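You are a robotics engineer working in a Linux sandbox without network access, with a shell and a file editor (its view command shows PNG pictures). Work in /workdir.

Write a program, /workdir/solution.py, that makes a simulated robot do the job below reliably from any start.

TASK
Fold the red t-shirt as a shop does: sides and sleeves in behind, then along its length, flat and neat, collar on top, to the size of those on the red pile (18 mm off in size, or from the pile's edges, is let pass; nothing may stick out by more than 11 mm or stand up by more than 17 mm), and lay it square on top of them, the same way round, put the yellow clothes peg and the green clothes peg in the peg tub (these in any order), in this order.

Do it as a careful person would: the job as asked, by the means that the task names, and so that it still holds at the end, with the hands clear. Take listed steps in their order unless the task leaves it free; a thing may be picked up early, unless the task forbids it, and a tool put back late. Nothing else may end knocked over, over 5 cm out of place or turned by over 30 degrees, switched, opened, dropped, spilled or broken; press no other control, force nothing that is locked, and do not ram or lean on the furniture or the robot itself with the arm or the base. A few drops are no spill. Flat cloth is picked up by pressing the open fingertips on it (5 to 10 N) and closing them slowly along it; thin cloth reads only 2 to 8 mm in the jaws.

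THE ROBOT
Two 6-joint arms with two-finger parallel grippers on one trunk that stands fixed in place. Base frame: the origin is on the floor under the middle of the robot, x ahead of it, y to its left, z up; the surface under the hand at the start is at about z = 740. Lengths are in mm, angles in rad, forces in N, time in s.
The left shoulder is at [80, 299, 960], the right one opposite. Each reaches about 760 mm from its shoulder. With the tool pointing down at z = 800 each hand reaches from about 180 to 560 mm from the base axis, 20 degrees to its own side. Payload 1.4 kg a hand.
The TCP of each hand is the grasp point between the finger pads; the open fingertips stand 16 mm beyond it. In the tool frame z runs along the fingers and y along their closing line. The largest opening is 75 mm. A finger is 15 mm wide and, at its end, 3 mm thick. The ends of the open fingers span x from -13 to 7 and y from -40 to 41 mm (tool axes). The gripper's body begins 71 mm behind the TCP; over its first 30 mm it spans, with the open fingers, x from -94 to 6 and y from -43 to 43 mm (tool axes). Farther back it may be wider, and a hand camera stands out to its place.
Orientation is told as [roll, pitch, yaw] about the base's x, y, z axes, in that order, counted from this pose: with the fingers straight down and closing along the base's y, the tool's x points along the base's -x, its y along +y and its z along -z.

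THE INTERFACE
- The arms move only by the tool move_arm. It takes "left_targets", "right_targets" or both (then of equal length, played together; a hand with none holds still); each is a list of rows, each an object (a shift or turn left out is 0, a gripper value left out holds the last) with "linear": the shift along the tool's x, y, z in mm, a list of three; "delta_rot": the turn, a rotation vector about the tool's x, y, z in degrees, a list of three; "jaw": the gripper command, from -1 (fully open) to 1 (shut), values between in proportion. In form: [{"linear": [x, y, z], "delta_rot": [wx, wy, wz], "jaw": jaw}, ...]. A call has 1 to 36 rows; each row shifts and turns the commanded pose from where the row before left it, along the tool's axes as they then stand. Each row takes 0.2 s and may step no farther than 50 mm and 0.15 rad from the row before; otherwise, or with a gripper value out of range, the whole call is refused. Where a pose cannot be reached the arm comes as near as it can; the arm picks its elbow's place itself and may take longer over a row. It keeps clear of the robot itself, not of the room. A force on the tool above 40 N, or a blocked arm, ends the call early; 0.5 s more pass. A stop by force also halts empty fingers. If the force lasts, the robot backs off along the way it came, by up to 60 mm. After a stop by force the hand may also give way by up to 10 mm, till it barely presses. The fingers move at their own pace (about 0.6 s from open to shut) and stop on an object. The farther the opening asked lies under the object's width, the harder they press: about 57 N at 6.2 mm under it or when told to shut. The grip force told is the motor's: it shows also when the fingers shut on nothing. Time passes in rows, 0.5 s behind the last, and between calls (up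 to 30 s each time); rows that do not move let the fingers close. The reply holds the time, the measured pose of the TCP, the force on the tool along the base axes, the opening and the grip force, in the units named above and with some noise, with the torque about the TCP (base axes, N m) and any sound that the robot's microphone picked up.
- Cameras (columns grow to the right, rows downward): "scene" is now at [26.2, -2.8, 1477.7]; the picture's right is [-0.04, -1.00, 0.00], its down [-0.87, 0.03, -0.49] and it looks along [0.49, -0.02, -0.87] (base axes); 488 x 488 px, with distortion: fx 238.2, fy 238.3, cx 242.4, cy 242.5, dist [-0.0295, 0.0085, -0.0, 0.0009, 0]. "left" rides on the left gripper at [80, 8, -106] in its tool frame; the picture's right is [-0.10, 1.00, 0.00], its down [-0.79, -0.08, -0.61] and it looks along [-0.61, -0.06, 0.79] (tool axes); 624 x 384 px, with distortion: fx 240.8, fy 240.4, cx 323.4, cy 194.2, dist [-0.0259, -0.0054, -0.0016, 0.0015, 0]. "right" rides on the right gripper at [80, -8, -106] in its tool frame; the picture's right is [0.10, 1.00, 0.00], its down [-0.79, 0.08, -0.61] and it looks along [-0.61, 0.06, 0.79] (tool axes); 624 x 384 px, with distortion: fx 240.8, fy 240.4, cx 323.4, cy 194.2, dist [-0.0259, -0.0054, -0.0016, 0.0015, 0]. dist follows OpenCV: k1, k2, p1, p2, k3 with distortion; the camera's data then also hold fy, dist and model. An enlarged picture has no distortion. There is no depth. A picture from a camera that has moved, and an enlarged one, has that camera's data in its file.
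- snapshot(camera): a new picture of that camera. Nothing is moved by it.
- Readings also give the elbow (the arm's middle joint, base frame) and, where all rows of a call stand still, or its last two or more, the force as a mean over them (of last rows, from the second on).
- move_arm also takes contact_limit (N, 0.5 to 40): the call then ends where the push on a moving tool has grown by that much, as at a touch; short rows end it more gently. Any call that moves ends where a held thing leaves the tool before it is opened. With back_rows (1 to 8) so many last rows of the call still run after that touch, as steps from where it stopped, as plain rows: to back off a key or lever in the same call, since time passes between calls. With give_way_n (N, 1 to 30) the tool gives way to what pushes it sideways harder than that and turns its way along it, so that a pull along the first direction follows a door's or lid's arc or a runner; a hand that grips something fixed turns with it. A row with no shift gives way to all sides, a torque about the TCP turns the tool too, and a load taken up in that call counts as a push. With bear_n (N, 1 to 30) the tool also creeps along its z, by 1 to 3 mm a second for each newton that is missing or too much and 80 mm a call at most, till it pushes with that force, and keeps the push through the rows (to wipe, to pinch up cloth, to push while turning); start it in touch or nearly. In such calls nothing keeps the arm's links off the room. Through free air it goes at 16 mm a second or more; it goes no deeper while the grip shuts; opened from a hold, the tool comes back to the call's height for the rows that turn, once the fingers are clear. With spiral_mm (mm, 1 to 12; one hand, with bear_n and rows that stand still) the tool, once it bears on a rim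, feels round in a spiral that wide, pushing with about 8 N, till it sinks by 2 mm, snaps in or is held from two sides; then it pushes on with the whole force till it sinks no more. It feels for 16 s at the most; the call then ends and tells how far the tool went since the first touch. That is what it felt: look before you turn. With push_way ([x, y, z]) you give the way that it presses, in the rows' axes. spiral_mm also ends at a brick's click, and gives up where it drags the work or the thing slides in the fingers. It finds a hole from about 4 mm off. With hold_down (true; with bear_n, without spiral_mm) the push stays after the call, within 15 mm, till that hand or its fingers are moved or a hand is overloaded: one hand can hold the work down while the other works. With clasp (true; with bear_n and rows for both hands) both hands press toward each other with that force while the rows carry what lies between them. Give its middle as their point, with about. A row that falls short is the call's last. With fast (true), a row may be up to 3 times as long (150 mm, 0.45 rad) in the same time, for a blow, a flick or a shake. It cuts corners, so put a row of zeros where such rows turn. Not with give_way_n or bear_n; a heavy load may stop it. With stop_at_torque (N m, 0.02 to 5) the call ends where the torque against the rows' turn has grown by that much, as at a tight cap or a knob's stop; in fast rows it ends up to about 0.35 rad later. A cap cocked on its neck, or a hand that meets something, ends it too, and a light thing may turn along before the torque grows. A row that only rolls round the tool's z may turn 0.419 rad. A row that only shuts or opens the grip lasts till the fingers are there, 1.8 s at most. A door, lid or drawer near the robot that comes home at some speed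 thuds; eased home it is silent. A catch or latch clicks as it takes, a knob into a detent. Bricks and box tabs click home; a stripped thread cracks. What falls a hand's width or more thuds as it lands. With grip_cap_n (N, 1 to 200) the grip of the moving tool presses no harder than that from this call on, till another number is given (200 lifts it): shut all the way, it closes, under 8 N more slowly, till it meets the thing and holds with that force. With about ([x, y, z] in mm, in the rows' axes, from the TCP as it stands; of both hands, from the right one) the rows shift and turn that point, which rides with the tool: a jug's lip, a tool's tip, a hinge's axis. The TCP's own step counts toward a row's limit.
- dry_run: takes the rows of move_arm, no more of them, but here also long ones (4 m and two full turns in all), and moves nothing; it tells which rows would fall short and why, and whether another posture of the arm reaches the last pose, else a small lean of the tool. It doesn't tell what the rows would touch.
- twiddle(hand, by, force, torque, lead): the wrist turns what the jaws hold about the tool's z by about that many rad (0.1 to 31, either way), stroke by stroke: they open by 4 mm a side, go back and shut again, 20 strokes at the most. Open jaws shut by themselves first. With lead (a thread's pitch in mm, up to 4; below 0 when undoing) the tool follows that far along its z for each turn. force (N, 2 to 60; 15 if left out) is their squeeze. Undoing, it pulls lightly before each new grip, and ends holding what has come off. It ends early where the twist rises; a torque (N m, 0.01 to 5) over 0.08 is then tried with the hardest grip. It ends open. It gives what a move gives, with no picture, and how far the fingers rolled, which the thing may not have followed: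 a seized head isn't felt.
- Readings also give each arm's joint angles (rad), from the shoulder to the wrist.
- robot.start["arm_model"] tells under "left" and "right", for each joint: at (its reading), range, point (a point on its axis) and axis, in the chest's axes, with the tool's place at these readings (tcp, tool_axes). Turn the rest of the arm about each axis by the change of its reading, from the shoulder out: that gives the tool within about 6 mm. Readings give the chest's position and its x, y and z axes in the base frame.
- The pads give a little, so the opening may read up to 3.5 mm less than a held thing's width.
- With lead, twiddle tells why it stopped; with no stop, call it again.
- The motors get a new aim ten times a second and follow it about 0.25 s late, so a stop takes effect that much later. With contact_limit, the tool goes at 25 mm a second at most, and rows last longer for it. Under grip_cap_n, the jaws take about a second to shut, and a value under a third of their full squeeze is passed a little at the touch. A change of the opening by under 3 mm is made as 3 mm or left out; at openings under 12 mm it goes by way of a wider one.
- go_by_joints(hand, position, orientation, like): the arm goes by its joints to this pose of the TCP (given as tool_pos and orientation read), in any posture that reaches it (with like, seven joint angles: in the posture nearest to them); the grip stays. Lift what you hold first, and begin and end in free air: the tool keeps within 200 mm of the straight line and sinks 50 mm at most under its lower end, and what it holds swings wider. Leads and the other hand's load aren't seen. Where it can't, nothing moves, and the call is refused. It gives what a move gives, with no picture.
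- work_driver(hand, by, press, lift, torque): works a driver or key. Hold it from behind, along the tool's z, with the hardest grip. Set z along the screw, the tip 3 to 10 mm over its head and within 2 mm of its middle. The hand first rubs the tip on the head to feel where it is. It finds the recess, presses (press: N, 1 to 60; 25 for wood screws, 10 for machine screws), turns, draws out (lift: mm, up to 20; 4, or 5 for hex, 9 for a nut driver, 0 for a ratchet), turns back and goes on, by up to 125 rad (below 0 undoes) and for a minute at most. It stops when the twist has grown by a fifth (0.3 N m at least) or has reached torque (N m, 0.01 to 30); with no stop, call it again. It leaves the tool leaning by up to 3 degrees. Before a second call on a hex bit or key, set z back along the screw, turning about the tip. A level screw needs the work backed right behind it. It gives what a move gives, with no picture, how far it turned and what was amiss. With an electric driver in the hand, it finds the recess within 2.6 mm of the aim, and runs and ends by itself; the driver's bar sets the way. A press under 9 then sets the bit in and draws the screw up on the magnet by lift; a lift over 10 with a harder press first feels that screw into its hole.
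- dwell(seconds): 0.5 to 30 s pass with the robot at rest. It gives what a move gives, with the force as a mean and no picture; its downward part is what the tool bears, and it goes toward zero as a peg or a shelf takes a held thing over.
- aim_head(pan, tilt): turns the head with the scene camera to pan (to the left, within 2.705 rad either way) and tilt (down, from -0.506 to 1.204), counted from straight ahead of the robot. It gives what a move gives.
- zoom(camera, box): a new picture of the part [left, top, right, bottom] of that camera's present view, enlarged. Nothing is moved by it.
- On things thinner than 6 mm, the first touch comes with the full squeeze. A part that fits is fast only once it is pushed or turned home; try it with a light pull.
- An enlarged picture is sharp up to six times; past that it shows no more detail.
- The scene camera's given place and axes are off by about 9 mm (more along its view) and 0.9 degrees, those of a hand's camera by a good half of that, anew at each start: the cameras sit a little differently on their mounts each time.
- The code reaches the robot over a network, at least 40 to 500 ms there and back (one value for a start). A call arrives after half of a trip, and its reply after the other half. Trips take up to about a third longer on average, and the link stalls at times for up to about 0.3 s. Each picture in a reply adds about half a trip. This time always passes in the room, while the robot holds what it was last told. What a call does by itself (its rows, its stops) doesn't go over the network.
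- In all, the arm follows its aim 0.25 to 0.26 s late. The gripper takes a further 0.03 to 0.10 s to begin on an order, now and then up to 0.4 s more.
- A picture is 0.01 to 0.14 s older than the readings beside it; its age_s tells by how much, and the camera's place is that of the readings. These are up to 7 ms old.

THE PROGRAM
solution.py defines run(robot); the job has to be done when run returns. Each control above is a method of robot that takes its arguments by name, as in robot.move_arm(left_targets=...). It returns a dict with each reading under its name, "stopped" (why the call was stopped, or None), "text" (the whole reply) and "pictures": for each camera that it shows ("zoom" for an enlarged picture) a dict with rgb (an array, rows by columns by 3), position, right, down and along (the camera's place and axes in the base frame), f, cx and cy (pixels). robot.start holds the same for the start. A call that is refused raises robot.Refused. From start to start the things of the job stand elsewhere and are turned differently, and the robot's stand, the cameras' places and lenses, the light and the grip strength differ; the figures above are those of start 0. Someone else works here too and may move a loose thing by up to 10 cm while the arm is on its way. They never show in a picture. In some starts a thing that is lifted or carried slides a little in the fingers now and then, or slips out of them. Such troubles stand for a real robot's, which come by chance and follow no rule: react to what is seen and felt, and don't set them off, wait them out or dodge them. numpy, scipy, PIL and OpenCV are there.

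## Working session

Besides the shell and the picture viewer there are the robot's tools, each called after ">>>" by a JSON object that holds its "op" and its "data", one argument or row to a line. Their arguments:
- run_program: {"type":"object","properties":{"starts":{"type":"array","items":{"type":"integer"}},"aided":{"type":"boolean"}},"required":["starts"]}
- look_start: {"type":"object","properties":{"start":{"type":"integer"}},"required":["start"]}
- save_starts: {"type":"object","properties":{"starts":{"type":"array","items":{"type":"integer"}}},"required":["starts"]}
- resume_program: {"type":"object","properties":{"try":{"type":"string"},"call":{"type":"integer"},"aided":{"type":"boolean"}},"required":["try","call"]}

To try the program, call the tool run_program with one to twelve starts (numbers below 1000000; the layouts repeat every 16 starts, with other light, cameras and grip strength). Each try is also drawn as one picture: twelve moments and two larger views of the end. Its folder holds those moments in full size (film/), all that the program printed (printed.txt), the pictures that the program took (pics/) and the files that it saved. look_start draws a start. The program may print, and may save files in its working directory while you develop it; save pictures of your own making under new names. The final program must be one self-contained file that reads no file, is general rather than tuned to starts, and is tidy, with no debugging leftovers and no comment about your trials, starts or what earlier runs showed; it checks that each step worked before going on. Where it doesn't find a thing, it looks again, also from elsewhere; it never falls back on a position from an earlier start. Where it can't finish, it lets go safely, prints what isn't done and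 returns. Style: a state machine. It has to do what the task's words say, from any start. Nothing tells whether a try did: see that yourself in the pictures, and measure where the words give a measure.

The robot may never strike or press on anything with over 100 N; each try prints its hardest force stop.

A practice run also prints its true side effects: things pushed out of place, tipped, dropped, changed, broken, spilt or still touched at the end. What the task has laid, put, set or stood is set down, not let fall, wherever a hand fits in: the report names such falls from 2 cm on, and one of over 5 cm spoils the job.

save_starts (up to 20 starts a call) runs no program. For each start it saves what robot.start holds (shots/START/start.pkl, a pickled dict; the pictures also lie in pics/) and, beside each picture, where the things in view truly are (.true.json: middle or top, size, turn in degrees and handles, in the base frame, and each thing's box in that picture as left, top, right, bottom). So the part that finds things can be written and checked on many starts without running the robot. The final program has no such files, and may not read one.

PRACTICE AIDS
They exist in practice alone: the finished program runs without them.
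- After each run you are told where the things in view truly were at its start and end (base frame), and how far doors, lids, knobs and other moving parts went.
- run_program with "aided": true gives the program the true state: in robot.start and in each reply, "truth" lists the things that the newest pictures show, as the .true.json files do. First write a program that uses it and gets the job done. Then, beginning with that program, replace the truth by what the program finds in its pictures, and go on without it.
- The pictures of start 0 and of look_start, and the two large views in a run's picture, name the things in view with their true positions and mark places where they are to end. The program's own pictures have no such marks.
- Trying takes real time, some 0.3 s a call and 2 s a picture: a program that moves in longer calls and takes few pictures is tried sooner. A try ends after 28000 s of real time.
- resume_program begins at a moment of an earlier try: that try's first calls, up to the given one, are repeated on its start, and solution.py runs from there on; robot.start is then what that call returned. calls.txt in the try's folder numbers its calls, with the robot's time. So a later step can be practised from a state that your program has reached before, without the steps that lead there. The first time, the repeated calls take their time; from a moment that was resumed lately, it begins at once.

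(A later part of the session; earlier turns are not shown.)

```bash
cd /workdir && cat dev/p1_core.py
```

```text
"""Folds the red t-shirt, lays it on the pile, then puts the two clothes pegs in the tub."""
from itertools import product

import cv2
import numpy as np
from scipy.optimize import least_squares
from scipy.spatial import cKDTree
from scipy.spatial.transform import Rotation

# Lengths are in mm, angles in rad, forces in N.
TABLE = 740.0
CLOTH = TABLE + 2.5
SIDES = ("left", "right")
UP = np.array([0.0, 0.0, 1.0])


class Trouble(Exception):
    """A step did not work."""


# ---------------------------------------------------------------- geometry

def unit(v):
    v = np.asarray(v, float)
    return v / np.linalg.norm(v)


def heading(angle):
    return np.array([np.cos(angle), np.sin(angle)])


def bearing(v):
    return float(np.arctan2(v[1], v[0]))


def wrap(angle):
    return (angle + np.pi) % (2 * np.pi) - np.pi


def at(xy, z):
    return np.array([xy[0], xy[1], z], float)


def skew(a):
    return np.array([[0, -a[2], a[1]], [a[2], 0, -a[0]], [-a[1], a[0], 0]], float)


def turn(vector):
    return cv2.Rodrigues(np.asarray(vector, float))[0]


def turn_vector(matrix):
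    return Rotation.from_matrix(matrix).as_rotvec()


def dot(a, b):
    return (a * b).sum(axis=-1)


def cross(a, b):
    return a[..., [1, 2, 0]] * b[..., [2, 0, 1]] - a[..., [2, 0, 1]] * b[..., [1, 2, 0]]


def attitude(yaw, pitch=0.0, lean=0.0):
    """Tool axes: the hand camera faces `yaw`; the fingers are tipped that way by `pitch`, and to its left by `lean`."""
    return turn([0, 0, yaw]) @ turn([lean, 0, 0]) @ turn([0, -pitch, 0]) @ np.diag([-1.0, 1.0, -1.0])


def blend(a, b, t):
    """The pose at fraction t of the way from pose a to pose b."""
    return a[0] + t * (b[0] - a[0]), a[1] @ turn(t * turn_vector(a[1].T @ b[1]))


def stride(a, b):
    return np.linalg.norm(b[0] - a[0]), np.linalg.norm(turn_vector(a[1].T @ b[1]))


class Frame:
    """A place and a direction on the table; u runs along the direction and v to its left."""

    def __init__(self, origin, angle):
        self.origin, self.angle = np.array(origin[:2], float), float(angle)
        self.axes = np.array([heading(angle), heading(angle + np.pi / 2)])

    def world(self, uv):
        return np.asarray(uv, float) @ self.axes + self.origin

    def local(self, xy):
        return (np.asarray(xy, float)[..., :2] - self.origin) @ self.axes.T


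# ---------------------------------------------------------------- arms

JOINTS = [0, 1, 3, 4, 5, 6]
FRICTION = np.radians([0.4, 0.3, 0.92, 0.95, 0.78, 0.74])
SHOULDER_FRICTION = np.radians([0, 0.12, 0, 0, 0, 0])
STIFFNESS = np.array([80.0, 80.0, 80.0, 10.0, 10.0, 10.0])
FLEX = np.array([0.06, 0.15, 0.55])
TIP = np.array([0.0, 0.0, 16.0])
OPEN = 75.0
PLATE = np.array([165.0, 838.0])
HAND_PARTS = np.array([[80, 0, -106, 27], [6, 62, -75, 8], [6, -62, -75, 8], [-94, 62, -75, 8], [-94, -62, -75, 8]])
SHOULDER_OUT, UPPER_ARM, FOREARM, FOREARM_BENT, WRIST, HAND, HAND_BENT = 20.0, 264.0, 252.3, 0.2404, 74.0, 182.4, 44.0


class Arm:
    """One arm: its joints as read and as commanded, and how its true pose differs from the readings."""

    def __init__(self, side, start):
        model = start["arm_model"][side]
        chest = np.array(start["chest position"])
        self.side = side
        self.zero = np.array(model["at"])[JOINTS]
        self.points = np.array(model["point"])[JOINTS] + chest
        self.axes = np.array([unit(model["axis"][j]) for j in JOINTS])
        self.skews = [(skew(a), skew(a) @ skew(a)) for a in self.axes]
        self.limits = np.array(model["range"])[JOINTS] + [0.07, -0.07]
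        self.limits[2, 0] = FOREARM_BENT + 0.3
        self.tcp = np.array(model["tcp"]) + chest
        self.tool = Rotation.from_matrix(np.array(model["tool_axes"]).T).as_matrix()
        self.base = self.points[0, :2]
        self.offset, self.flex = np.zeros(6), FLEX.copy()
        picture = start["pictures"][side]
        self.eye = self.tool.T @ (picture["position"] - self.tcp)
        self.eye_axes = self.tool.T @ camera_axes(picture)
        self.read(start)
        self.rest()

    def read(self, reply):
        self.joints = np.array(reply[self.side + "_joint angles"])[JOINTS]
        self.width = reply[self.side + "_width"]
        self.force = np.array(reply[self.side + "_wrist_force"])

    def rest(self):
        """Takes the arm's present readings for what it was last told."""
        self.aim, self.command = self.joints, self.chain(self.joints)[:2]

    def chain(self, q):
        """TCP, tool axes, joint points and joint axes of the rigid arm."""
        spin, shift = np.eye(3), np.zeros(3)
        points, axes = np.empty((6, 3)), np.empty((6, 3))
        for j, angle in enumerate(q - self.zero):
            points[j], axes[j] = spin @ self.points[j] + shift, spin @ self.axes[j]
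            spin = spin @ (np.eye(3) + np.sin(angle) * self.skews[j][0] + (1 - np.cos(angle)) * self.skews[j][1])
            shift = points[j] - spin @ self.points[j]
        return spin @ self.tcp + shift, spin @ self.tool, points, axes

    def unchain(self, point, tools):
        """Elbow-up joint angles of the rigid arm that put the fingertips at a point, for each of some attitudes."""
        x, z, sign = tools[..., 0], tools[..., 2], self.axes[0, 2]
        wrist = point - HAND_BENT * x - HAND * z - at(self.base, self.points[1, 2])
        facing = np.arctan2(wrist[:, 1], wrist[:, 0])
        out = np.c_[np.cos(facing), np.sin(facing), np.zeros(len(x))]
        tilt = np.arctan2(dot(z, out), -z[:, 2])
        level = -np.cos(tilt)[:, None] * out - np.sin(tilt)[:, None] * UP
        far, high = dot(wrist, out) - SHOULDER_OUT - WRIST * np.sin(tilt), wrist[:, 2] + WRIST * np.cos(tilt)
        elbow = np.arccos(np.clip((far ** 2 + high ** 2 - UPPER_ARM ** 2 - FOREARM ** 2)
                                  / (2 * UPPER_ARM * FOREARM), -1, 1))
        shoulder = np.arctan2(far, high) - np.arctan2(FOREARM * np.sin(elbow), UPPER_ARM + FOREARM * np.cos(elbow))
        return np.c_[sign * facing, shoulder, elbow + FOREARM_BENT, np.pi - tilt - shoulder - elbow - FOREARM_BENT,
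                     np.pi / 2 - sign * np.arcsin(dot(z, cross(UP, out))),
                     sign * np.arctan2(dot(x, cross(z, level)), dot(x, level))]

    def weight(self, q):
        """Torque of the arm's own weight about the shoulder, elbow and wrist, in N m."""
        tcp, tool, points, axes = self.chain(q)
        centres = np.array([(points[1] + points[2]) / 2, (points[2] + points[3]) / 2, points[3], points[4],
                            tcp + tool @ [-35, 0, -100]])
        masses = np.array([1.2, 1.0, 0.45, 0.4, 0.8]) * 9.81e-3
        return np.array([masses[j - 1:] @ cross(centres[j - 1:] - points[j], -UP) @ axes[j] for j in (1, 2, 3)])

    def bend(self, q):
        """True joint angles less the read ones."""
        return self.offset + np.radians(np.r_[0, self.flex * self.weight(q), 0, 0])

    def friction(self, q):
        """How far a turning joint trails its command."""
        return FRICTION + SHOULDER_FRICTION * abs(self.weight(q)[0])

    def give(self, q, force):
        """How far the soft joints must be commanded beyond q for the fingertips to press down with a force."""
        tcp, tool, points, axes = self.chain(q)
        return cross(axes, tcp + tool @ TIP - points) @ -UP * force / 1000 / STIFFNESS

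    def clears_plate(self, q):
        """Whether the hand's camera and body, commanded to q, stay off the robot's base plate."""
        tcp, tool = self.chain(q)[:2]
        gaps = (tcp + HAND_PARTS[:, :3] @ tool.T)[:, [0, 2]] - PLATE
        return bool((gaps.max(axis=1) > HAND_PARTS[:, 3]).all())

    def pose(self, q=None):
        """True pose of the point between the fingertips, at the present joint readings unless others are given."""
        q = self.joints if q is None else q
        tcp, tool = self.chain(q + self.bend(q))[:2]
        return tcp + tool @ TIP, tool

    def goal(self):
        return self.pose(self.aim)

    def outward(self, point):
        return bearing(point[:2] - self.base)

    def solve(self, pose, yield_by=0.0):
        """Joint readings that bring the fingertips to a pose, or None.

        The hand tips outward or inward as far as reaching the point needs, by yield_by at most.
        """
        point, tool = pose
        axis = at(heading(self.outward(point) - np.pi / 2), 0)
        tips = np.outer(np.arange(0, yield_by + 0.01, 0.015), [1, -1]).ravel()[1:]
        angles = self.unchain(point, Rotation.from_rotvec(tips[:, None] * axis).as_matrix() @ tool)
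        chosen = angles[0]
        for _ in range(2):
            readings = angles - self.bend(chosen)
            good = ((readings > self.limits[:, 0]) & (readings < self.limits[:, 1])).all(axis=1)
            good &= angles[:, 2] > self.limits[2, 0]
            if not good.any():
                return None
            chosen = readings[np.argmax(good)]
        return chosen

    def reach(self, pose, yield_by=0.0):
        q = self.solve(pose, yield_by)
        if q is None:
            raise Trouble(f"the {self.side} hand cannot reach {np.round(pose[0])}")
        return q


class Body:
    """Moves the arms along true poses, making up for the joints' friction."""

    def __init__(self, robot):
        self.robot = robot
        self.arms = {side: Arm(side, robot.start) for side in SIDES}

    def take(self, reply):
        for arm in self.arms.values():
            arm.read(reply)
        return reply

    def wait(self, seconds):
        return self.take(self.robot.dwell(seconds=seconds))

    def send(self, tracks, widths=None, **options):
        """Commands joint tracks of equal length as rows, with an opening for each row if given."""
        poses = {s: [self.arms[s].command] + [self.arms[s].chain(q)[:2] for q in tracks[s]] for s in tracks}
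        rows, reached = {s: [] for s in tracks}, {s: [] for s in tracks}
        for i in range(len(next(iter(tracks.values())))):
            strides = [stride(poses[s][i], poses[s][i + 1]) for s in tracks]
            parts = int(max(max(length / 49, angle / 0.147) for length, angle in strides)) + 1
            for s in tracks:
                before = poses[s][i]
                for k in range(1, parts + 1):
                    after = blend(poses[s][i], poses[s][i + 1], k / parts)
                    row = {"linear": (before[1].T @ (after[0] - before[0])).tolist(),
                           "delta_rot": np.degrees(turn_vector(before[1].T @ after[1])).tolist()}
                    if widths and s in widths:
                        row["jaw"] = jaw(widths[s][i])
                    rows[s].append(row)
                    reached[s].append(after)
                    before = after
        total = len(next(iter(rows.values())))
        for first in range(0, total, 36):
            targets = {s + "_targets": rows[s][first:first + 36] for s in tracks}
            verdict = self.robot.dry_run(**targets)["text"]
            if "fall short" in verdict:
                if first:
                    for s in tracks:
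                        self.arms[s].aim = self.arms[s].joints
                raise Trouble(verdict)
            reply = self.take(self.robot.move_arm(**targets, **options))
            for s in tracks:
                self.arms[s].command = reached[s][min(first + 36, total) - 1]
            if reply["stopped"] or "out of reach" in reply["text"]:
                for s in tracks:
                    self.arms[s].rest()
                raise Trouble(reply["stopped"] or "a hand could not go all the way")
        return reply

    def run(self, tracks, widths=None, settle=True, **options):
        """Runs joint tracks, each joint commanded ahead by its friction for as long as it turns."""
        commands = {}
        for side, track in tracks.items():
            arm = self.arms[side]
            steps = np.diff([arm.joints] + list(track), axis=0)
            commands[side] = [q + arm.friction(q) * np.clip(step / 0.003, -1, 1) for q, step in zip(track, steps)]
            commands[side] += [commands[side][-1], track[-1]] if settle else [track[-1]]
        reply = self.send(commands, {s: list(w) + [w[-1]] * 2 for s, w in (widths or {}).items()}, **options)
        for side, track in tracks.items():
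            self.arms[side].aim = track[-1]
        return reply

    def follow(self, paths, widths=None, yield_by=1.8, **options):
        """Takes the fingertips through poses, one a row. Where a pose is out of reach, the attitude gives."""
        tracks = {s: [self.arms[s].reach(pose, yield_by) for pose in paths[s]] for s in paths}
        return self.run(tracks, widths, **options)

    def glide(self, goals, step=25.0, widths=None, **options):
        """Straight lines to poses."""
        starts = {side: self.arms[side].goal() for side in goals}
        strides = [stride(starts[side], goals[side]) for side in goals]
        count = int(max(max(length / step, angle / 0.09) for length, angle in strides)) + 1
        paths = {s: [blend(starts[s], goals[s], (i + 1) / count) for i in range(count)] for s in goals}
        return self.follow(paths, {s: [w] * count for s, w in (widths or {}).items()}, **options)

    def travel(self, goals, widths=None, **options):
        """Goes through free air by the joints, arching where the hand would dip on the way."""
        ends, count = {}, 1
        for side, goal in goals.items():
            arm = self.arms[side]
            ends[side] = arm.reach(goal, 1.0)
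            length, angle = stride(arm.goal(), goal)
            count = max(count, int(max(length / 38, angle / 0.11, np.abs(ends[side] - arm.aim).max() / 0.12)) + 1)
        tracks = {}
        for side, goal in goals.items():
            arm, tracks[side] = self.arms[side], []
            floor = min(arm.goal()[0][2], goal[0][2])
            for i in range(1, count + 1):
                q = arm.aim + (ends[side] - arm.aim) * i / count
                point, tool = arm.pose(q)
                raised = arm.solve((at(point, floor), tool), 1.0) if point[2] < floor - 3 else None
                tracks[side].append(q if raised is None else raised)
        return self.run(tracks, {s: [w] * count for s, w in (widths or {}).items()}, **options)

    def grip(self, widths, **options):
        """Sets the openings, row by row, and leaves the arms as they are."""
        return self.take(self.robot.move_arm(
            **{s + "_targets": [{"jaw": jaw(w)} for w in widths[s]] for s in widths}, **options))


def jaw(width):
    return float(np.clip(1 - 2 * width / OPEN, -1, 1))


# ---------------------------------------------------------------- cameras

def camera_axes(picture):
    return Rotation.from_matrix(np.array([picture["right"], picture["down"], picture["along"]]).T).as_matrix()


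class View:
    """A picture with the true place and axes of its camera."""

    def __init__(self, picture, place, axes):
        self.rgb, self.place, self.axes = picture["rgb"], place, axes
        self.focus = np.array([picture["f"], picture.get("fy", picture["f"])], float)
< truncated lines 347-375 >
...pixels[..., 0], pixels[..., 1], cv2.INTER_LINEAR)


def channels(rgb, blur=0.7):
    return cv2.split(cv2.GaussianBlur(rgb.astype(np.float32), (0, 0), blur))


def is_red(rgb):
    r, g, b = channels(rgb)
    return (g < 0.62 * r) & (b < 0.62 * r) & (b > 0.45 * g) & (r > 45)


def red_edges(rgb):
    """Pixels, to a fraction, where red meets something lighter."""
    r, g, _ = channels(rgb)
    level = g - 0.65 * r
    dark = cv2.dilate((r < 70).astype(np.uint8), np.ones((3, 3))) > 0
    found = []
    for down, right in ((1, 0), (0, 1)):
        a, b = level[:level.shape[0] - down, :level.shape[1] - right], level[down:, right:]
        rows, cols = np.nonzero((a * b < 0) & (np.abs(a - b) > 5) & ~dark[:a.shape[0], :a.shape[1]])
        t = a[rows, cols] / (a[rows, cols] - b[rows, cols])
        found.append(np.c_[cols + t * right, rows + t * down])
    return np.vstack(found)


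# ---------------------------------------------------------------- the shirt's pattern and calibration on it

# u runs from the hem to the collar, v from the middle to one side.
HALF_SHIRT = np.array([[0, 182], [295, 182], [281, 220], [379, 281], [388, 274.5], [429, 206], [457, 152],
                       [487, 73], [499, 57], [488, 35]], float)
SHIRT = np.vstack([HALF_SHIRT, [[483.5, 0]], HALF_SHIRT[::-1] * [1, -1]])
PRINT = np.array([[291, -42.5], [291, 42.5], [377, 42.5], [377, -42.5]])
FINGER_ENDS = np.array([[3.2, -38.6, 16.0], [3.2, 38.6, 16.0]])


class Outline:
    """Closed lines on the table, as close points with their normals."""

    def __init__(self, polygons, keep=None):
        points, normals = [], []
        for polygon in polygons:
            for a, b in zip(polygon, np.roll(polygon, -1, axis=0)):
                count = int(np.linalg.norm(b - a) / 1.5) + 1
                points.append(a + (b - a) * (np.arange(count)[:, None] + 0.5) / count)
                normals.append(np.tile(unit(b - a)[::-1] * [1, -1], (count, 1)))
        self.points, self.normals = np.vstack(points), np.vstack(normals)
        if keep:
            kept = keep(*self.points.T)
            self.points, self.normals = self.points[kept], self.normals[kept]
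        self.tree = cKDTree(self.points)


def register(view, outline, pivot, spread, scales, start=None):
    """The shift and the turn about a pivot that make a camera see the cloth's edges on an outline.

    Returns them (mm, degrees), the number of edge pixels that fit, and the information matrix.
    """
    pixels = red_edges(view.rgb)
    x = np.zeros(6) if start is None else np.array(start, float)
    if len(pixels) < 30:
        return x, 0, np.zeros((6, 6))
    sights = view.sights(pixels) @ view.axes.T
    prior = np.diag(np.repeat(spread, 3) ** -2.0)
    for scale in scales:
        spin = turn(np.radians(x[3:]))
        place, rays = pivot + spin @ (view.place - pivot) + x[:3], sights @ spin.T
        rays = rays[rays[:, 2] < -0.15]
        spots = place + rays * ((CLOTH - place[2]) / rays[:, 2])[:, None]
        gap, nearest = outline.tree.query(spots[:, :2])
        normals = outline.normals[nearest]
        planes = np.c_[normals, -(normals * rays[:, :2]).sum(axis=1) / rays[:, 2]]
        per_mm = view.focus[0] * rays[:, 2] / (CLOTH - place[2]) / np.linalg.norm(planes, axis=1)
        errors = ((spots[:, :2] - outline.points[nearest]) * normals).sum(axis=1) * per_mm
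        slopes = np.c_[planes, np.radians(cross(spots - pivot - x[:3], planes))] * per_mm[:, None]
        weights = (gap * per_mm < 5 * scale) / (scale ** 2 + errors ** 2) / 12
        information = (slopes.T * weights) @ slopes
        x = x - np.linalg.solve(information + prior, (slopes.T * weights) @ errors + prior @ x)
    return x, int((gap * per_mm < 1.5).sum()), information


COARSE = [25, 20, 16, 12, 10, 8, 6, 5, 4, 3, 2, 2, 1.5, 1, 1, 0.8, 0.8]


def finger_pixels(pictures, expected):
    """Where the two open fingertips show in a hand camera: the tops of what stays dark in all its pictures."""
    light = np.percentile([p["rgb"].max(axis=2) for p in pictures], 75, axis=0).astype(np.float32)
    found = []
    for u, v in np.round(expected).astype(int):
        patch = cv2.resize(light[v - 30:v + 45, u - 30:u + 30], None, fx=4, fy=4, interpolation=cv2.INTER_LINEAR)
        dark = patch < (np.percentile(patch, 4) + np.median(patch[:60])) / 2
        count, labels, stats, _ = cv2.connectedComponentsWithStats(dark.astype(np.uint8))
        if count < 2:
            return expected
        rows, cols = np.nonzero(labels == 1 + np.argmax(stats[1:, cv2.CC_STAT_AREA]))
        top = rows < rows.min() + 8
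        found.append([u - 30 + (cols[top].mean() - 1.5) / 4, v - 30 + (rows.min() - 2) / 4])
    return np.array(found)


class Eyes:
    """The cameras, and the calibration that puts them and the two arms in one frame."""

    def __init__(self, body):
        self.body, self.robot = body, body.robot
        self.shift, self.spin = np.zeros(3), np.eye(3)
        self.whole = None

    def scene_view(self, picture):
        axes = camera_axes(picture)
        return View(picture, picture["position"] + axes @ self.shift, axes @ self.spin)

    def aim(self, pan, tilt):
        self.body.take(self.robot.aim_head(pan=pan, tilt=tilt))
        return self.scene()

    def scene(self):
        self.whole = self.scene_view(self.robot.snapshot(camera="scene")["pictures"]["scene"])
        return self.whole

    def close_up(self, points, margin=30.0):
        """An enlarged scene picture of the part of the table that holds some points."""
        corners = [at(p + np.array(d) * margin, z) for p in np.asarray(points, float)[:, :2]
                   for d in ((1, 1), (1, -1), (-1, 1), (-1, -1)) for z in (TABLE, TABLE + 50)]
        pixels = self.whole.project(corners)
        size = np.array(self.whole.rgb.shape[1::-1]) - 1
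        half = min(max(np.ptp(pixels, axis=0).max() / 2, 42), size.min() / 2)
        middle = np.clip((pixels.min(axis=0) + pixels.max(axis=0)) / 2, half, size - half)
        box = [int(v) for v in np.r_[middle - half, middle + half]]
        return self.scene_view(self.robot.zoom(camera="scene", box=box)["pictures"]["zoom"])

    def hand_picture(self, side):
        return self.robot.snapshot(camera=side)["pictures"][side]

    def hand_view(self, side, picture=None, joints=None):
        arm = self.body.arms[side]
        tip, tool = arm.pose(joints)
        picture = self.hand_picture(side) if picture is None else picture
        return View(picture, tip + tool @ (arm.eye - TIP), tool @ arm.eye_axes)

    def fit_scene(self, view, shirt):
        """Corrects the scene camera so that it sees the flat shirt at a given place."""
        outline = Outline([shirt.world(SHIRT), shirt.world(PRINT)])
        x, fitting, _ = register(view, outline, view.place, (10.0, 1.0), COARSE)
        given = view.axes @ self.spin.T
        self.shift = self.shift + given.T @ x[:3]
        view.place, view.axes = view.place + x[:3], turn(np.radians(x[3:])) @ view.axes
        self.spin = given.T @ view.axes
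        return fitting

    def fit_mount(self, side, pictures):
        """Places a hand camera by where it sees its own open fingertips."""
        arm = self.body.arms[side]
        view = View(pictures[0], arm.eye, arm.eye_axes)
        rays = view.sights(finger_pixels(pictures, view.project(FINGER_ENDS))) @ arm.eye_axes.T
        depths = np.linalg.lstsq(np.c_[-rays[0], rays[1]], FINGER_ENDS[1] - FINGER_ENDS[0], rcond=None)[0]
        eye = FINGER_ENDS.mean(axis=0) - (rays * depths[:, None]).mean(axis=0)
        if np.linalg.norm(eye - arm.eye) < 32:
            arm.eye = eye

    def fit_arms(self, shots, shirt):
        """Fits the joints' errors and the shirt's place to hand pictures of the flat shirt.

        shots holds (side, joint readings, picture). Returns the shirt's place and each picture's misfit in mm.
        """
        arms, seen = self.body.arms, shirt
        mounts = {side: (arm.eye.copy(), arm.eye_axes.copy()) for side, arm in arms.items()}
        spread = np.r_[[1.0, 1.5, 1.5, 2.5, 2.5, 2.5], [0.06, 0.2, 0.5], [0.6] * 3]
        spread = np.r_[spread, spread, 15.0, 15.0, 1.0]
        x, scatter = np.zeros(27), np.diag([1.8] * 3 + [0.3] * 3) ** 2
        for wide in (True, False, False):
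            outline, equations = Outline([shirt.world(SHIRT), shirt.world(PRINT)]), []
            for side, joints, picture in shots:
                arm, view = arms[side], self.hand_view(side, picture, joints)
                tip, tool = arm.pose(joints)
                starts = [np.zeros(6)] + ([np.r_[0, 0, 0, 4 * d] for d in np.vstack([np.eye(3), -np.eye(3)])] * wide)
                fits = [register(view, outline, tip, (15.0, 4.0), COARSE[0 if wide else 4:], s) for s in starts]
                change, fitting, information = max(fits, key=lambda fit: fit[1])
                _, _, points, axes = arm.chain(joints + arm.bend(joints))
                by_joint = np.c_[np.radians(cross(axes, tip - points)), axes].T
                slopes, first = np.zeros((6, 27)), 12 * SIDES.index(side)
                slopes[:, first:first + 12] = np.c_[by_joint, by_joint[:, 1:4] * arm.weight(joints),
                                                    np.vstack([np.zeros((3, 3)), tool])]
                slopes[:2, 24:26] = -np.eye(2)
                slopes[:, 26] = -np.r_[np.radians(cross(UP, tip - at(shirt.origin, 0))), UP]
                noise = np.linalg.inv(information + 1e-4 * np.eye(6)) + scatter * (1 if fitting > 150 else 100)
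                equations.append((np.linalg.inv(np.linalg.cholesky(noise)), slopes, change + slopes @ x))
            trust = np.ones(len(equations))
            for _ in range(8):
                rows = np.vstack([t * w @ s for t, (w, s, _) in zip(trust, equations)] + [np.diag(1 / spread)])
                sides = np.concatenate([t * w @ c for t, (w, _, c) in zip(trust, equations)] + [np.zeros(27)])
                x = np.linalg.lstsq(rows, sides, rcond=None)[0]
                trust = np.array([(1 + np.sum((w @ (s @ x - c)) ** 2) / 12) ** -0.5 for w, s, c in equations])
            for side, values in zip(SIDES, x[:24].reshape(2, 12)):
                arm, spin = arms[side], turn(np.radians(values[9:]))
                arm.offset, arm.flex = np.radians(values[:6]), FLEX + values[6:9]
                arm.eye, arm.eye_axes = TIP + spin @ (mounts[side][0] - TIP), spin @ mounts[side][1]
            shirt = Frame(seen.origin + x[24:26], seen.angle + np.radians(x[26]))
        return shirt, np.array([np.linalg.norm((s @ x - c)[:3]) for _, s, c in equations])


def survey_poses(arm, shirt, corner, far_corner, count):
    """Varied poses over a part of the table from which the hand's camera sees much of the shirt's outline."""
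    chance = np.random.default_rng(7)
    marks = Outline([shirt.world(SHIRT), shirt.world(PRINT)]).points[::12]
    marks = np.c_[marks, np.full(len(marks), CLOTH)]
    poses = []
    for k in range(count):
        share = np.array([k * 0.618 % 1, (k + 0.5) / count])
        point = at(corner + share * np.subtract(far_corner, corner), TABLE + (280 if k % 4 == 2 else 100))
        options = []
        for _ in range(6):
            yaw = arm.outward(point) + chance.uniform(-1.3, 1.3)
            q = arm.solve((point, attitude(yaw, *chance.uniform(-0.2, 0.2, 2))), 0.75)
            if q is not None:
                tool = arm.pose(q)[1]
                local = (marks - point - tool @ (arm.eye - TIP)) @ tool @ arm.eye_axes
                flat = local[:, :2] / np.maximum(local[:, 2:], 1)
                seen = flat[(np.abs(flat[:, 0]) < 1.2) & (flat[:, 1] > -0.72) & (flat[:, 1] < -0.05)]
                if len(seen) > 8:
                    options.append((np.linalg.det(np.cov(seen.T)) * len(seen), (point, tool)))
        if options:
            poses.append(max(options, key=lambda option: option[0])[1])
    return sorted(poses, key=lambda pose: bearing(-pose[1][:2, 0]))


def fit_pattern(view, outline, guess, reach=80, turns=0.6):
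    """The frame, near a guess, in which the cloth's edges lie on a part of its outline; and the share of that seen."""
    cell, centre = 3.0, outline.points.mean(axis=0)
    half = int(np.linalg.norm(outline.points - centre, axis=1).max() / cell) + 6
    span = np.arange(-half - int(reach / cell), half + int(reach / cell) + 1) * cell
    plan = view.plan(Frame(guess.world(centre), 0), span, span, CLOTH)
    red = is_red(plan)
    signs = (red * 1.0 - (~red & (plan[..., 0] > 90))).astype(np.float32)
    best = (-np.inf, guess)
    for angle in guess.angle + np.arange(-turns, turns + 0.01, 0.04):
        weights = np.zeros((2 * half + 1,) * 2, np.float32)
        for gap in (-12, -8, -4, 4, 8, 12):
            cells = np.round(Frame((0, 0), angle).world(outline.points - centre + gap * outline.normals) / cell)
            weights[tuple(cells.astype(int).T + half)] = np.sign(gap)
        _, score, _, (col, row) = cv2.minMaxLoc(cv2.matchTemplate(signs, weights, cv2.TM_CCORR))
        middle = guess.world(centre) + span[[row + half, col + half]]
        best = max(best, (score / np.abs(weights).sum(), Frame(middle - Frame((0, 0), angle).world(centre), angle)),
                   key=lambda fit: fit[0])
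    frame, edges = best[1], view.onto(red_edges(view.rgb), CLOTH)
    if len(edges) < 30:
        return frame, 0.0
    tree, marks, normals = cKDTree(edges), outline.points[::3], outline.normals[::3]
    for scale in (4, 3, 3, 2, 2, 2):
        gap, nearest = tree.query(frame.world(marks))
        errors = dot(frame.local(edges[nearest]) - marks, normals)
        slopes = np.c_[normals, marks[:, 0] * normals[:, 1] - marks[:, 1] * normals[:, 0]]
        weighted = slopes.T / ((1.5 * scale) ** 2 + gap ** 2) * (gap < 5 * scale)
        change = np.linalg.solve(weighted @ slopes + 1e-6 * np.eye(3), weighted @ errors)
        frame = Frame(frame.world(change[:2]), frame.angle + change[2])
    return frame, float(np.mean(gap < 5))


def find_flat_shirt(view):
    """The place of the spread shirt (origin in the middle of the hem, u toward the collar), or None."""
    cell, reach = 6.0, 60
    xs, ys = np.arange(-100, 1100, cell), np.arange(-1000, 700, cell)
    red = is_red(view.plan(Frame((0, 0), 0), xs, ys, CLOTH)).astype(np.float32)
    best = (0.0, None)
    for angle in np.radians(np.arange(-180, 180, 4)):
        shape = np.zeros((2 * reach + 1,) * 2, np.float32)
        corners = Frame((0, 0), angle).world(SHIRT - [250, 0]) / cell + reach
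        cv2.fillPoly(shape, [np.round(corners[:, ::-1]).astype(np.int32)], 1.0)
        weights = 1.5 * shape - 0.5 * cv2.dilate(shape, np.ones((9, 9)))
        _, score, _, (col, row) = cv2.minMaxLoc(cv2.matchTemplate(red, weights, cv2.TM_CCORR))
        middle = np.array([xs[row + reach], ys[col + reach]])
        best = max(best, (score / shape.sum(), Frame(middle - 250 * heading(angle), angle)), key=lambda b: b[0])
    return best[1] if best[0] > 0.7 else None
```

```bash
cd /workdir && sed -n 340,378p dev/p1_core.py && cat dev/p2_cloth.py dev/devlog.py
```

```text
class View:
    """A picture with the true place and axes of its camera."""

    def __init__(self, picture, place, axes):
        self.rgb, self.place, self.axes = picture["rgb"], place, axes
        self.focus = np.array([picture["f"], picture.get("fy", picture["f"])], float)
        self.centre = np.array([picture["cx"], picture["cy"]], float)
        self.lens = np.array(picture.get("dist", np.zeros(5)), float)

    def project(self, points):
        local = (np.asarray(points, float) - self.place) @ self.axes
        depth = np.maximum(local[..., 2], 1e-3)
        x, y = local[..., 0] / depth, local[..., 1] / depth
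        k1, k2, p1, p2, k3 = self.lens
        r = np.minimum(x * x + y * y, 3.0)
        gain = 1 + r * (k1 + r * (k2 + r * k3))
        bent = np.stack([x * gain + 2 * p1 * x * y + p2 * (r + 2 * x * x),
                         y * gain + p1 * (r + 2 * y * y) + 2 * p2 * x * y], -1)
        return bent * self.focus + self.centre

    def sights(self, pixels):
        """Lines of sight in the camera's own axes."""
        flat = ((np.asarray(pixels, float).reshape(-1, 2) - self.centre) / self.focus)[:, None]
        flat = cv2.undistortPointsIter(flat, np.eye(3), self.lens, None, None, (3, 20, 1e-7))[:, 0]
        return np.c_[flat, np.ones(len(flat))]

    def onto(self, pixels, z):
        rays = self.sights(pixels) @ self.axes.T
        return self.place[:2] + rays[:, :2] * ((z - self.place[2]) / np.minimum(rays[:, 2], -1e-3))[:, None]

    def plan(self, frame, us, vs, z):
        """The picture as seen from above on the level z: rows are the u and columns the v of a frame."""
        grid = frame.world(np.stack(np.meshgrid(us, vs, indexing="ij"), -1))
        pixels = self.project(np.dstack([grid, np.full(grid.shape[:2], z)])).astype(np.float32)
        return cv2.remap(self.rgb, pixels[..., 0], pixels[..., 1], cv2.INTER_LINEAR)


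def channels(rgb, blur=0.7):


# ---------------------------------------------------------------- seeing the cloth

def rectangle(length, width):
    return np.array([[1, 1], [1, -1], [-1, -1], [-1, 1]]) * [length / 2, width / 2]


def cloth_outline(view, z, pile):
    """Points round the largest red patch on the level z, leaving out the pile's corners' hull."""
    cell, origin = 1.5, np.array([120.0, -900.0])
    red = is_red(view.plan(Frame(origin, 0), np.arange(0, 750, cell), np.arange(0, 1300, cell), z)).astype(np.uint8)
    if pile is not None:
        hull = (view.onto(view.project(pile), z) - origin) / cell
        cv2.fillConvexPoly(red, cv2.convexHull(np.round(hull[:, ::-1]).astype(np.int32)), 0)
    red = cv2.morphologyEx(red, cv2.MORPH_OPEN, np.ones((3, 3)))
    contours = cv2.findContours(cv2.morphologyEx(red, cv2.MORPH_CLOSE, np.ones((3, 3))), cv2.RETR_EXTERNAL,
                                cv2.CHAIN_APPROX_NONE)[0]
    if not contours:
        raise Trouble("the shirt is not in view")
    return max(contours, key=cv2.contourArea)[:, 0, ::-1] * cell + origin


def border(points, start, end, sign):
    """The straight line v = offset + slope * u along one side of an outline, between two values of u."""
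    us = np.arange(start, end, 6.0)
    near = np.abs(points[:, 0] - us[:, None]) < 3
    seen = near.any(axis=1)
    if seen.sum() < 5:
        raise Trouble("an edge of the shirt is not in view")
    us, vs = us[seen], sign * np.where(near, sign * points[:, 1], -np.inf).max(axis=1)[seen]
    weights = np.ones(len(us))
    for _ in range(10):
        slope, offset = np.polyfit(us, vs, 1, w=weights)
        weights = (1 + ((vs - offset - slope * us) / 3) ** 2) ** -0.5
    return offset, slope


def furthest(points, direction):
    return points[np.argmax(points @ direction)]


# ---------------------------------------------------------------- handling the cloth

PINCH_OPENING, PINCH_FORCE = 32.0, 7.0


def pinch_pose(arm, xy, yaw, pitch=0.0, z=CLOTH):
    """The hand's pose for a pinch, as near to a wanted attitude as the arm's reach and the base plate allow."""
    changes = np.array(list(product(np.arange(-0.6, 0.61, 0.1), np.arange(-1.2, 1.2, 0.05), np.arange(-0.2, 0.21, 0.05))))
    changes = changes[(changes[:, 1] + pitch > -0.56) & (changes[:, 1] + pitch < 0.73)]
    for change in changes[np.argsort(np.sum((changes / [0.3, 0.35, 0.1]) ** 2, axis=1))]:
        angles = change + [yaw, pitch, 0]
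        point, tool = at(xy, z + 7 * abs(np.sin(angles[1]))), attitude(*angles)
        q = arm.solve((point + 35 * UP, tool))
        q = q if q is None else arm.solve((point + at(6 * heading(arm.outward(point)), 0), tool))
        if q is not None:
            push = arm.give(q, 1.15 * PINCH_FORCE)
            if arm.clears_plate(q + push + arm.friction(q) * np.clip(push / 0.003, -1, 1)):
                log('pinch pose', arm.side, point, np.degrees(angles))  # DEV
                return point, tool
    raise Trouble(f"the {arm.side} hand cannot reach {np.round(xy)}")


def pinch(body, poses, opening=PINCH_OPENING):
    """Presses the open fingertips on the cloth, closes them along it and lifts a little."""
    body.travel({s: (p + 35 * UP, tool) for s, (p, tool) in poses.items()}, {s: opening for s in poses})
    heights = [24, 14, 7, 2] + [0] * 11
    forces = PINCH_FORCE * np.r_[0, 0, 0, 0, 0.3, 0.6, np.linspace(0.85, 1.15, 9)]
    widths = np.r_[[opening] * 6, np.linspace(opening, 0, 7), 0, 0]
    tracks = {}
    for side, (point, tool) in poses.items():
        arm = body.arms[side]
        angles = [arm.reach((point + height * UP, tool), 0.1) for height in heights]
        tracks[side] = [q + arm.give(q, force) for q, force in zip(angles, forces)]
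    body.run(tracks, {s: widths for s in poses}, settle=False)
    for s in poses: log('closed', s, body.arms[s].pose()[0] - poses[s][0], body.arms[s].width)  # DEV
    body.follow({s: [(p + height * UP, tool) for height in (0, 8, 16)] for s, (p, tool) in poses.items()})
    if any(body.arms[s].width < 1 for s in poses):
        raise Trouble("a pinch took no cloth")


def let_go(body, sides, opening=22.0):
    """Opens the fingers and draws them back along themselves."""
    body.grip({s: [opening] for s in sides})
    paths = {}
    for side in sides:
        point, tool = body.arms[side].goal()
        paths[side] = [(point - tool[:, 2] * back + rise * UP, tool)
                       for back, rise in ((10, 0), (22, 2), (30, 15), (30, 45), (30, 75))]
    body.follow(paths)


def fractions(count):
    return np.arange(1, count + 1) / count


# ================================================================ DEV
import pickle, time
np.set_printoptions(precision=1, suppress=True, linewidth=200)
LOGF = open('log.txt', 'a')
def log(*a):
    print(*a, file=LOGF, flush=True)
class Spy:
    def __init__(self, robot):
        self._r = robot; self.start = robot.start; self.Refused = robot.Refused; self.n = 0; self.t = robot.start.get('time_s', 0); self.seen = {}; self.piles = []; self.note(robot.start.get('truth'))
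    def note(self, truth):
        for t in truth or []:
            self.seen[t['name']] = t
            if 'folded' in t['name']: self.piles.append(t)
    def __getattr__(self, name):
        f = getattr(self._r, name)
        def g(**k):
            r = f(**k); self.n += 1
            if name == 'dry_run' and 'every row' in r['text']: return r
            rows = max([len(v) for kk, v in k.items() if kk.endswith('targets')] + [0])
            opts = {kk: v for kk, v in k.items() if not kk.endswith('targets')}
            t = r.get('time_s', self.t); self.t = t
            self.note(r.get('truth'))
            extra = [l for l in r['text'].split('\n') if not l.startswith(('left_', 'right_', 'left joints', 'right joints', 'chest', 'head', 'time_s', 'truth'))]
            st = ''
            if 'left_width' in r and name in ('move_arm', 'dwell', 'go_by_joints'):
                st = ' '.join(f"{s[0]}:w{r[s+'_width']} F{r[s+'_wrist_force']}" for s in SIDES if s + '_targets' in k or name != 'move_arm')
            log(f"  #{self.n} t={t} {name} {rows or ''} {opts or ''} {st} {r['stopped'] or ''} {' | '.join(extra)[:300] if name not in ('snapshot','zoom') else ''}")
            self.last = r
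            return r
        return g
def save_pic(name, rgb):
    cv2.imwrite(name + '.jpg', rgb[:, :, ::-1], [cv2.IMWRITE_JPEG_QUALITY, 93])
def layout_of(robot):
    H = [(197,-104),(188,-188),(248,-257),(234,-245),(234,-295),(264,-282),(184,-245),(200,-200),(234,-95),(194,-100),(184,-245),(234,-245),(284,-195),(234,-245),(192,-98),(256,-90)]
    T = {t['name']: t for t in robot.start['truth']}
    C = np.array(T['red t-shirt']['own_corners'])[:2, :2].mean(0)
    c = [i for i, h in enumerate(H) if np.linalg.norm(C - h) < 3]
    if len(c) > 1:
        g = T['green clothes peg']['centre'][0]
        c = [{342: 3, 269: 11, 379: 13, 281: 6, 301: 10}[min((342, 269, 379, 281, 301), key=lambda v: abs(v - g))]]
    return c[0]
```

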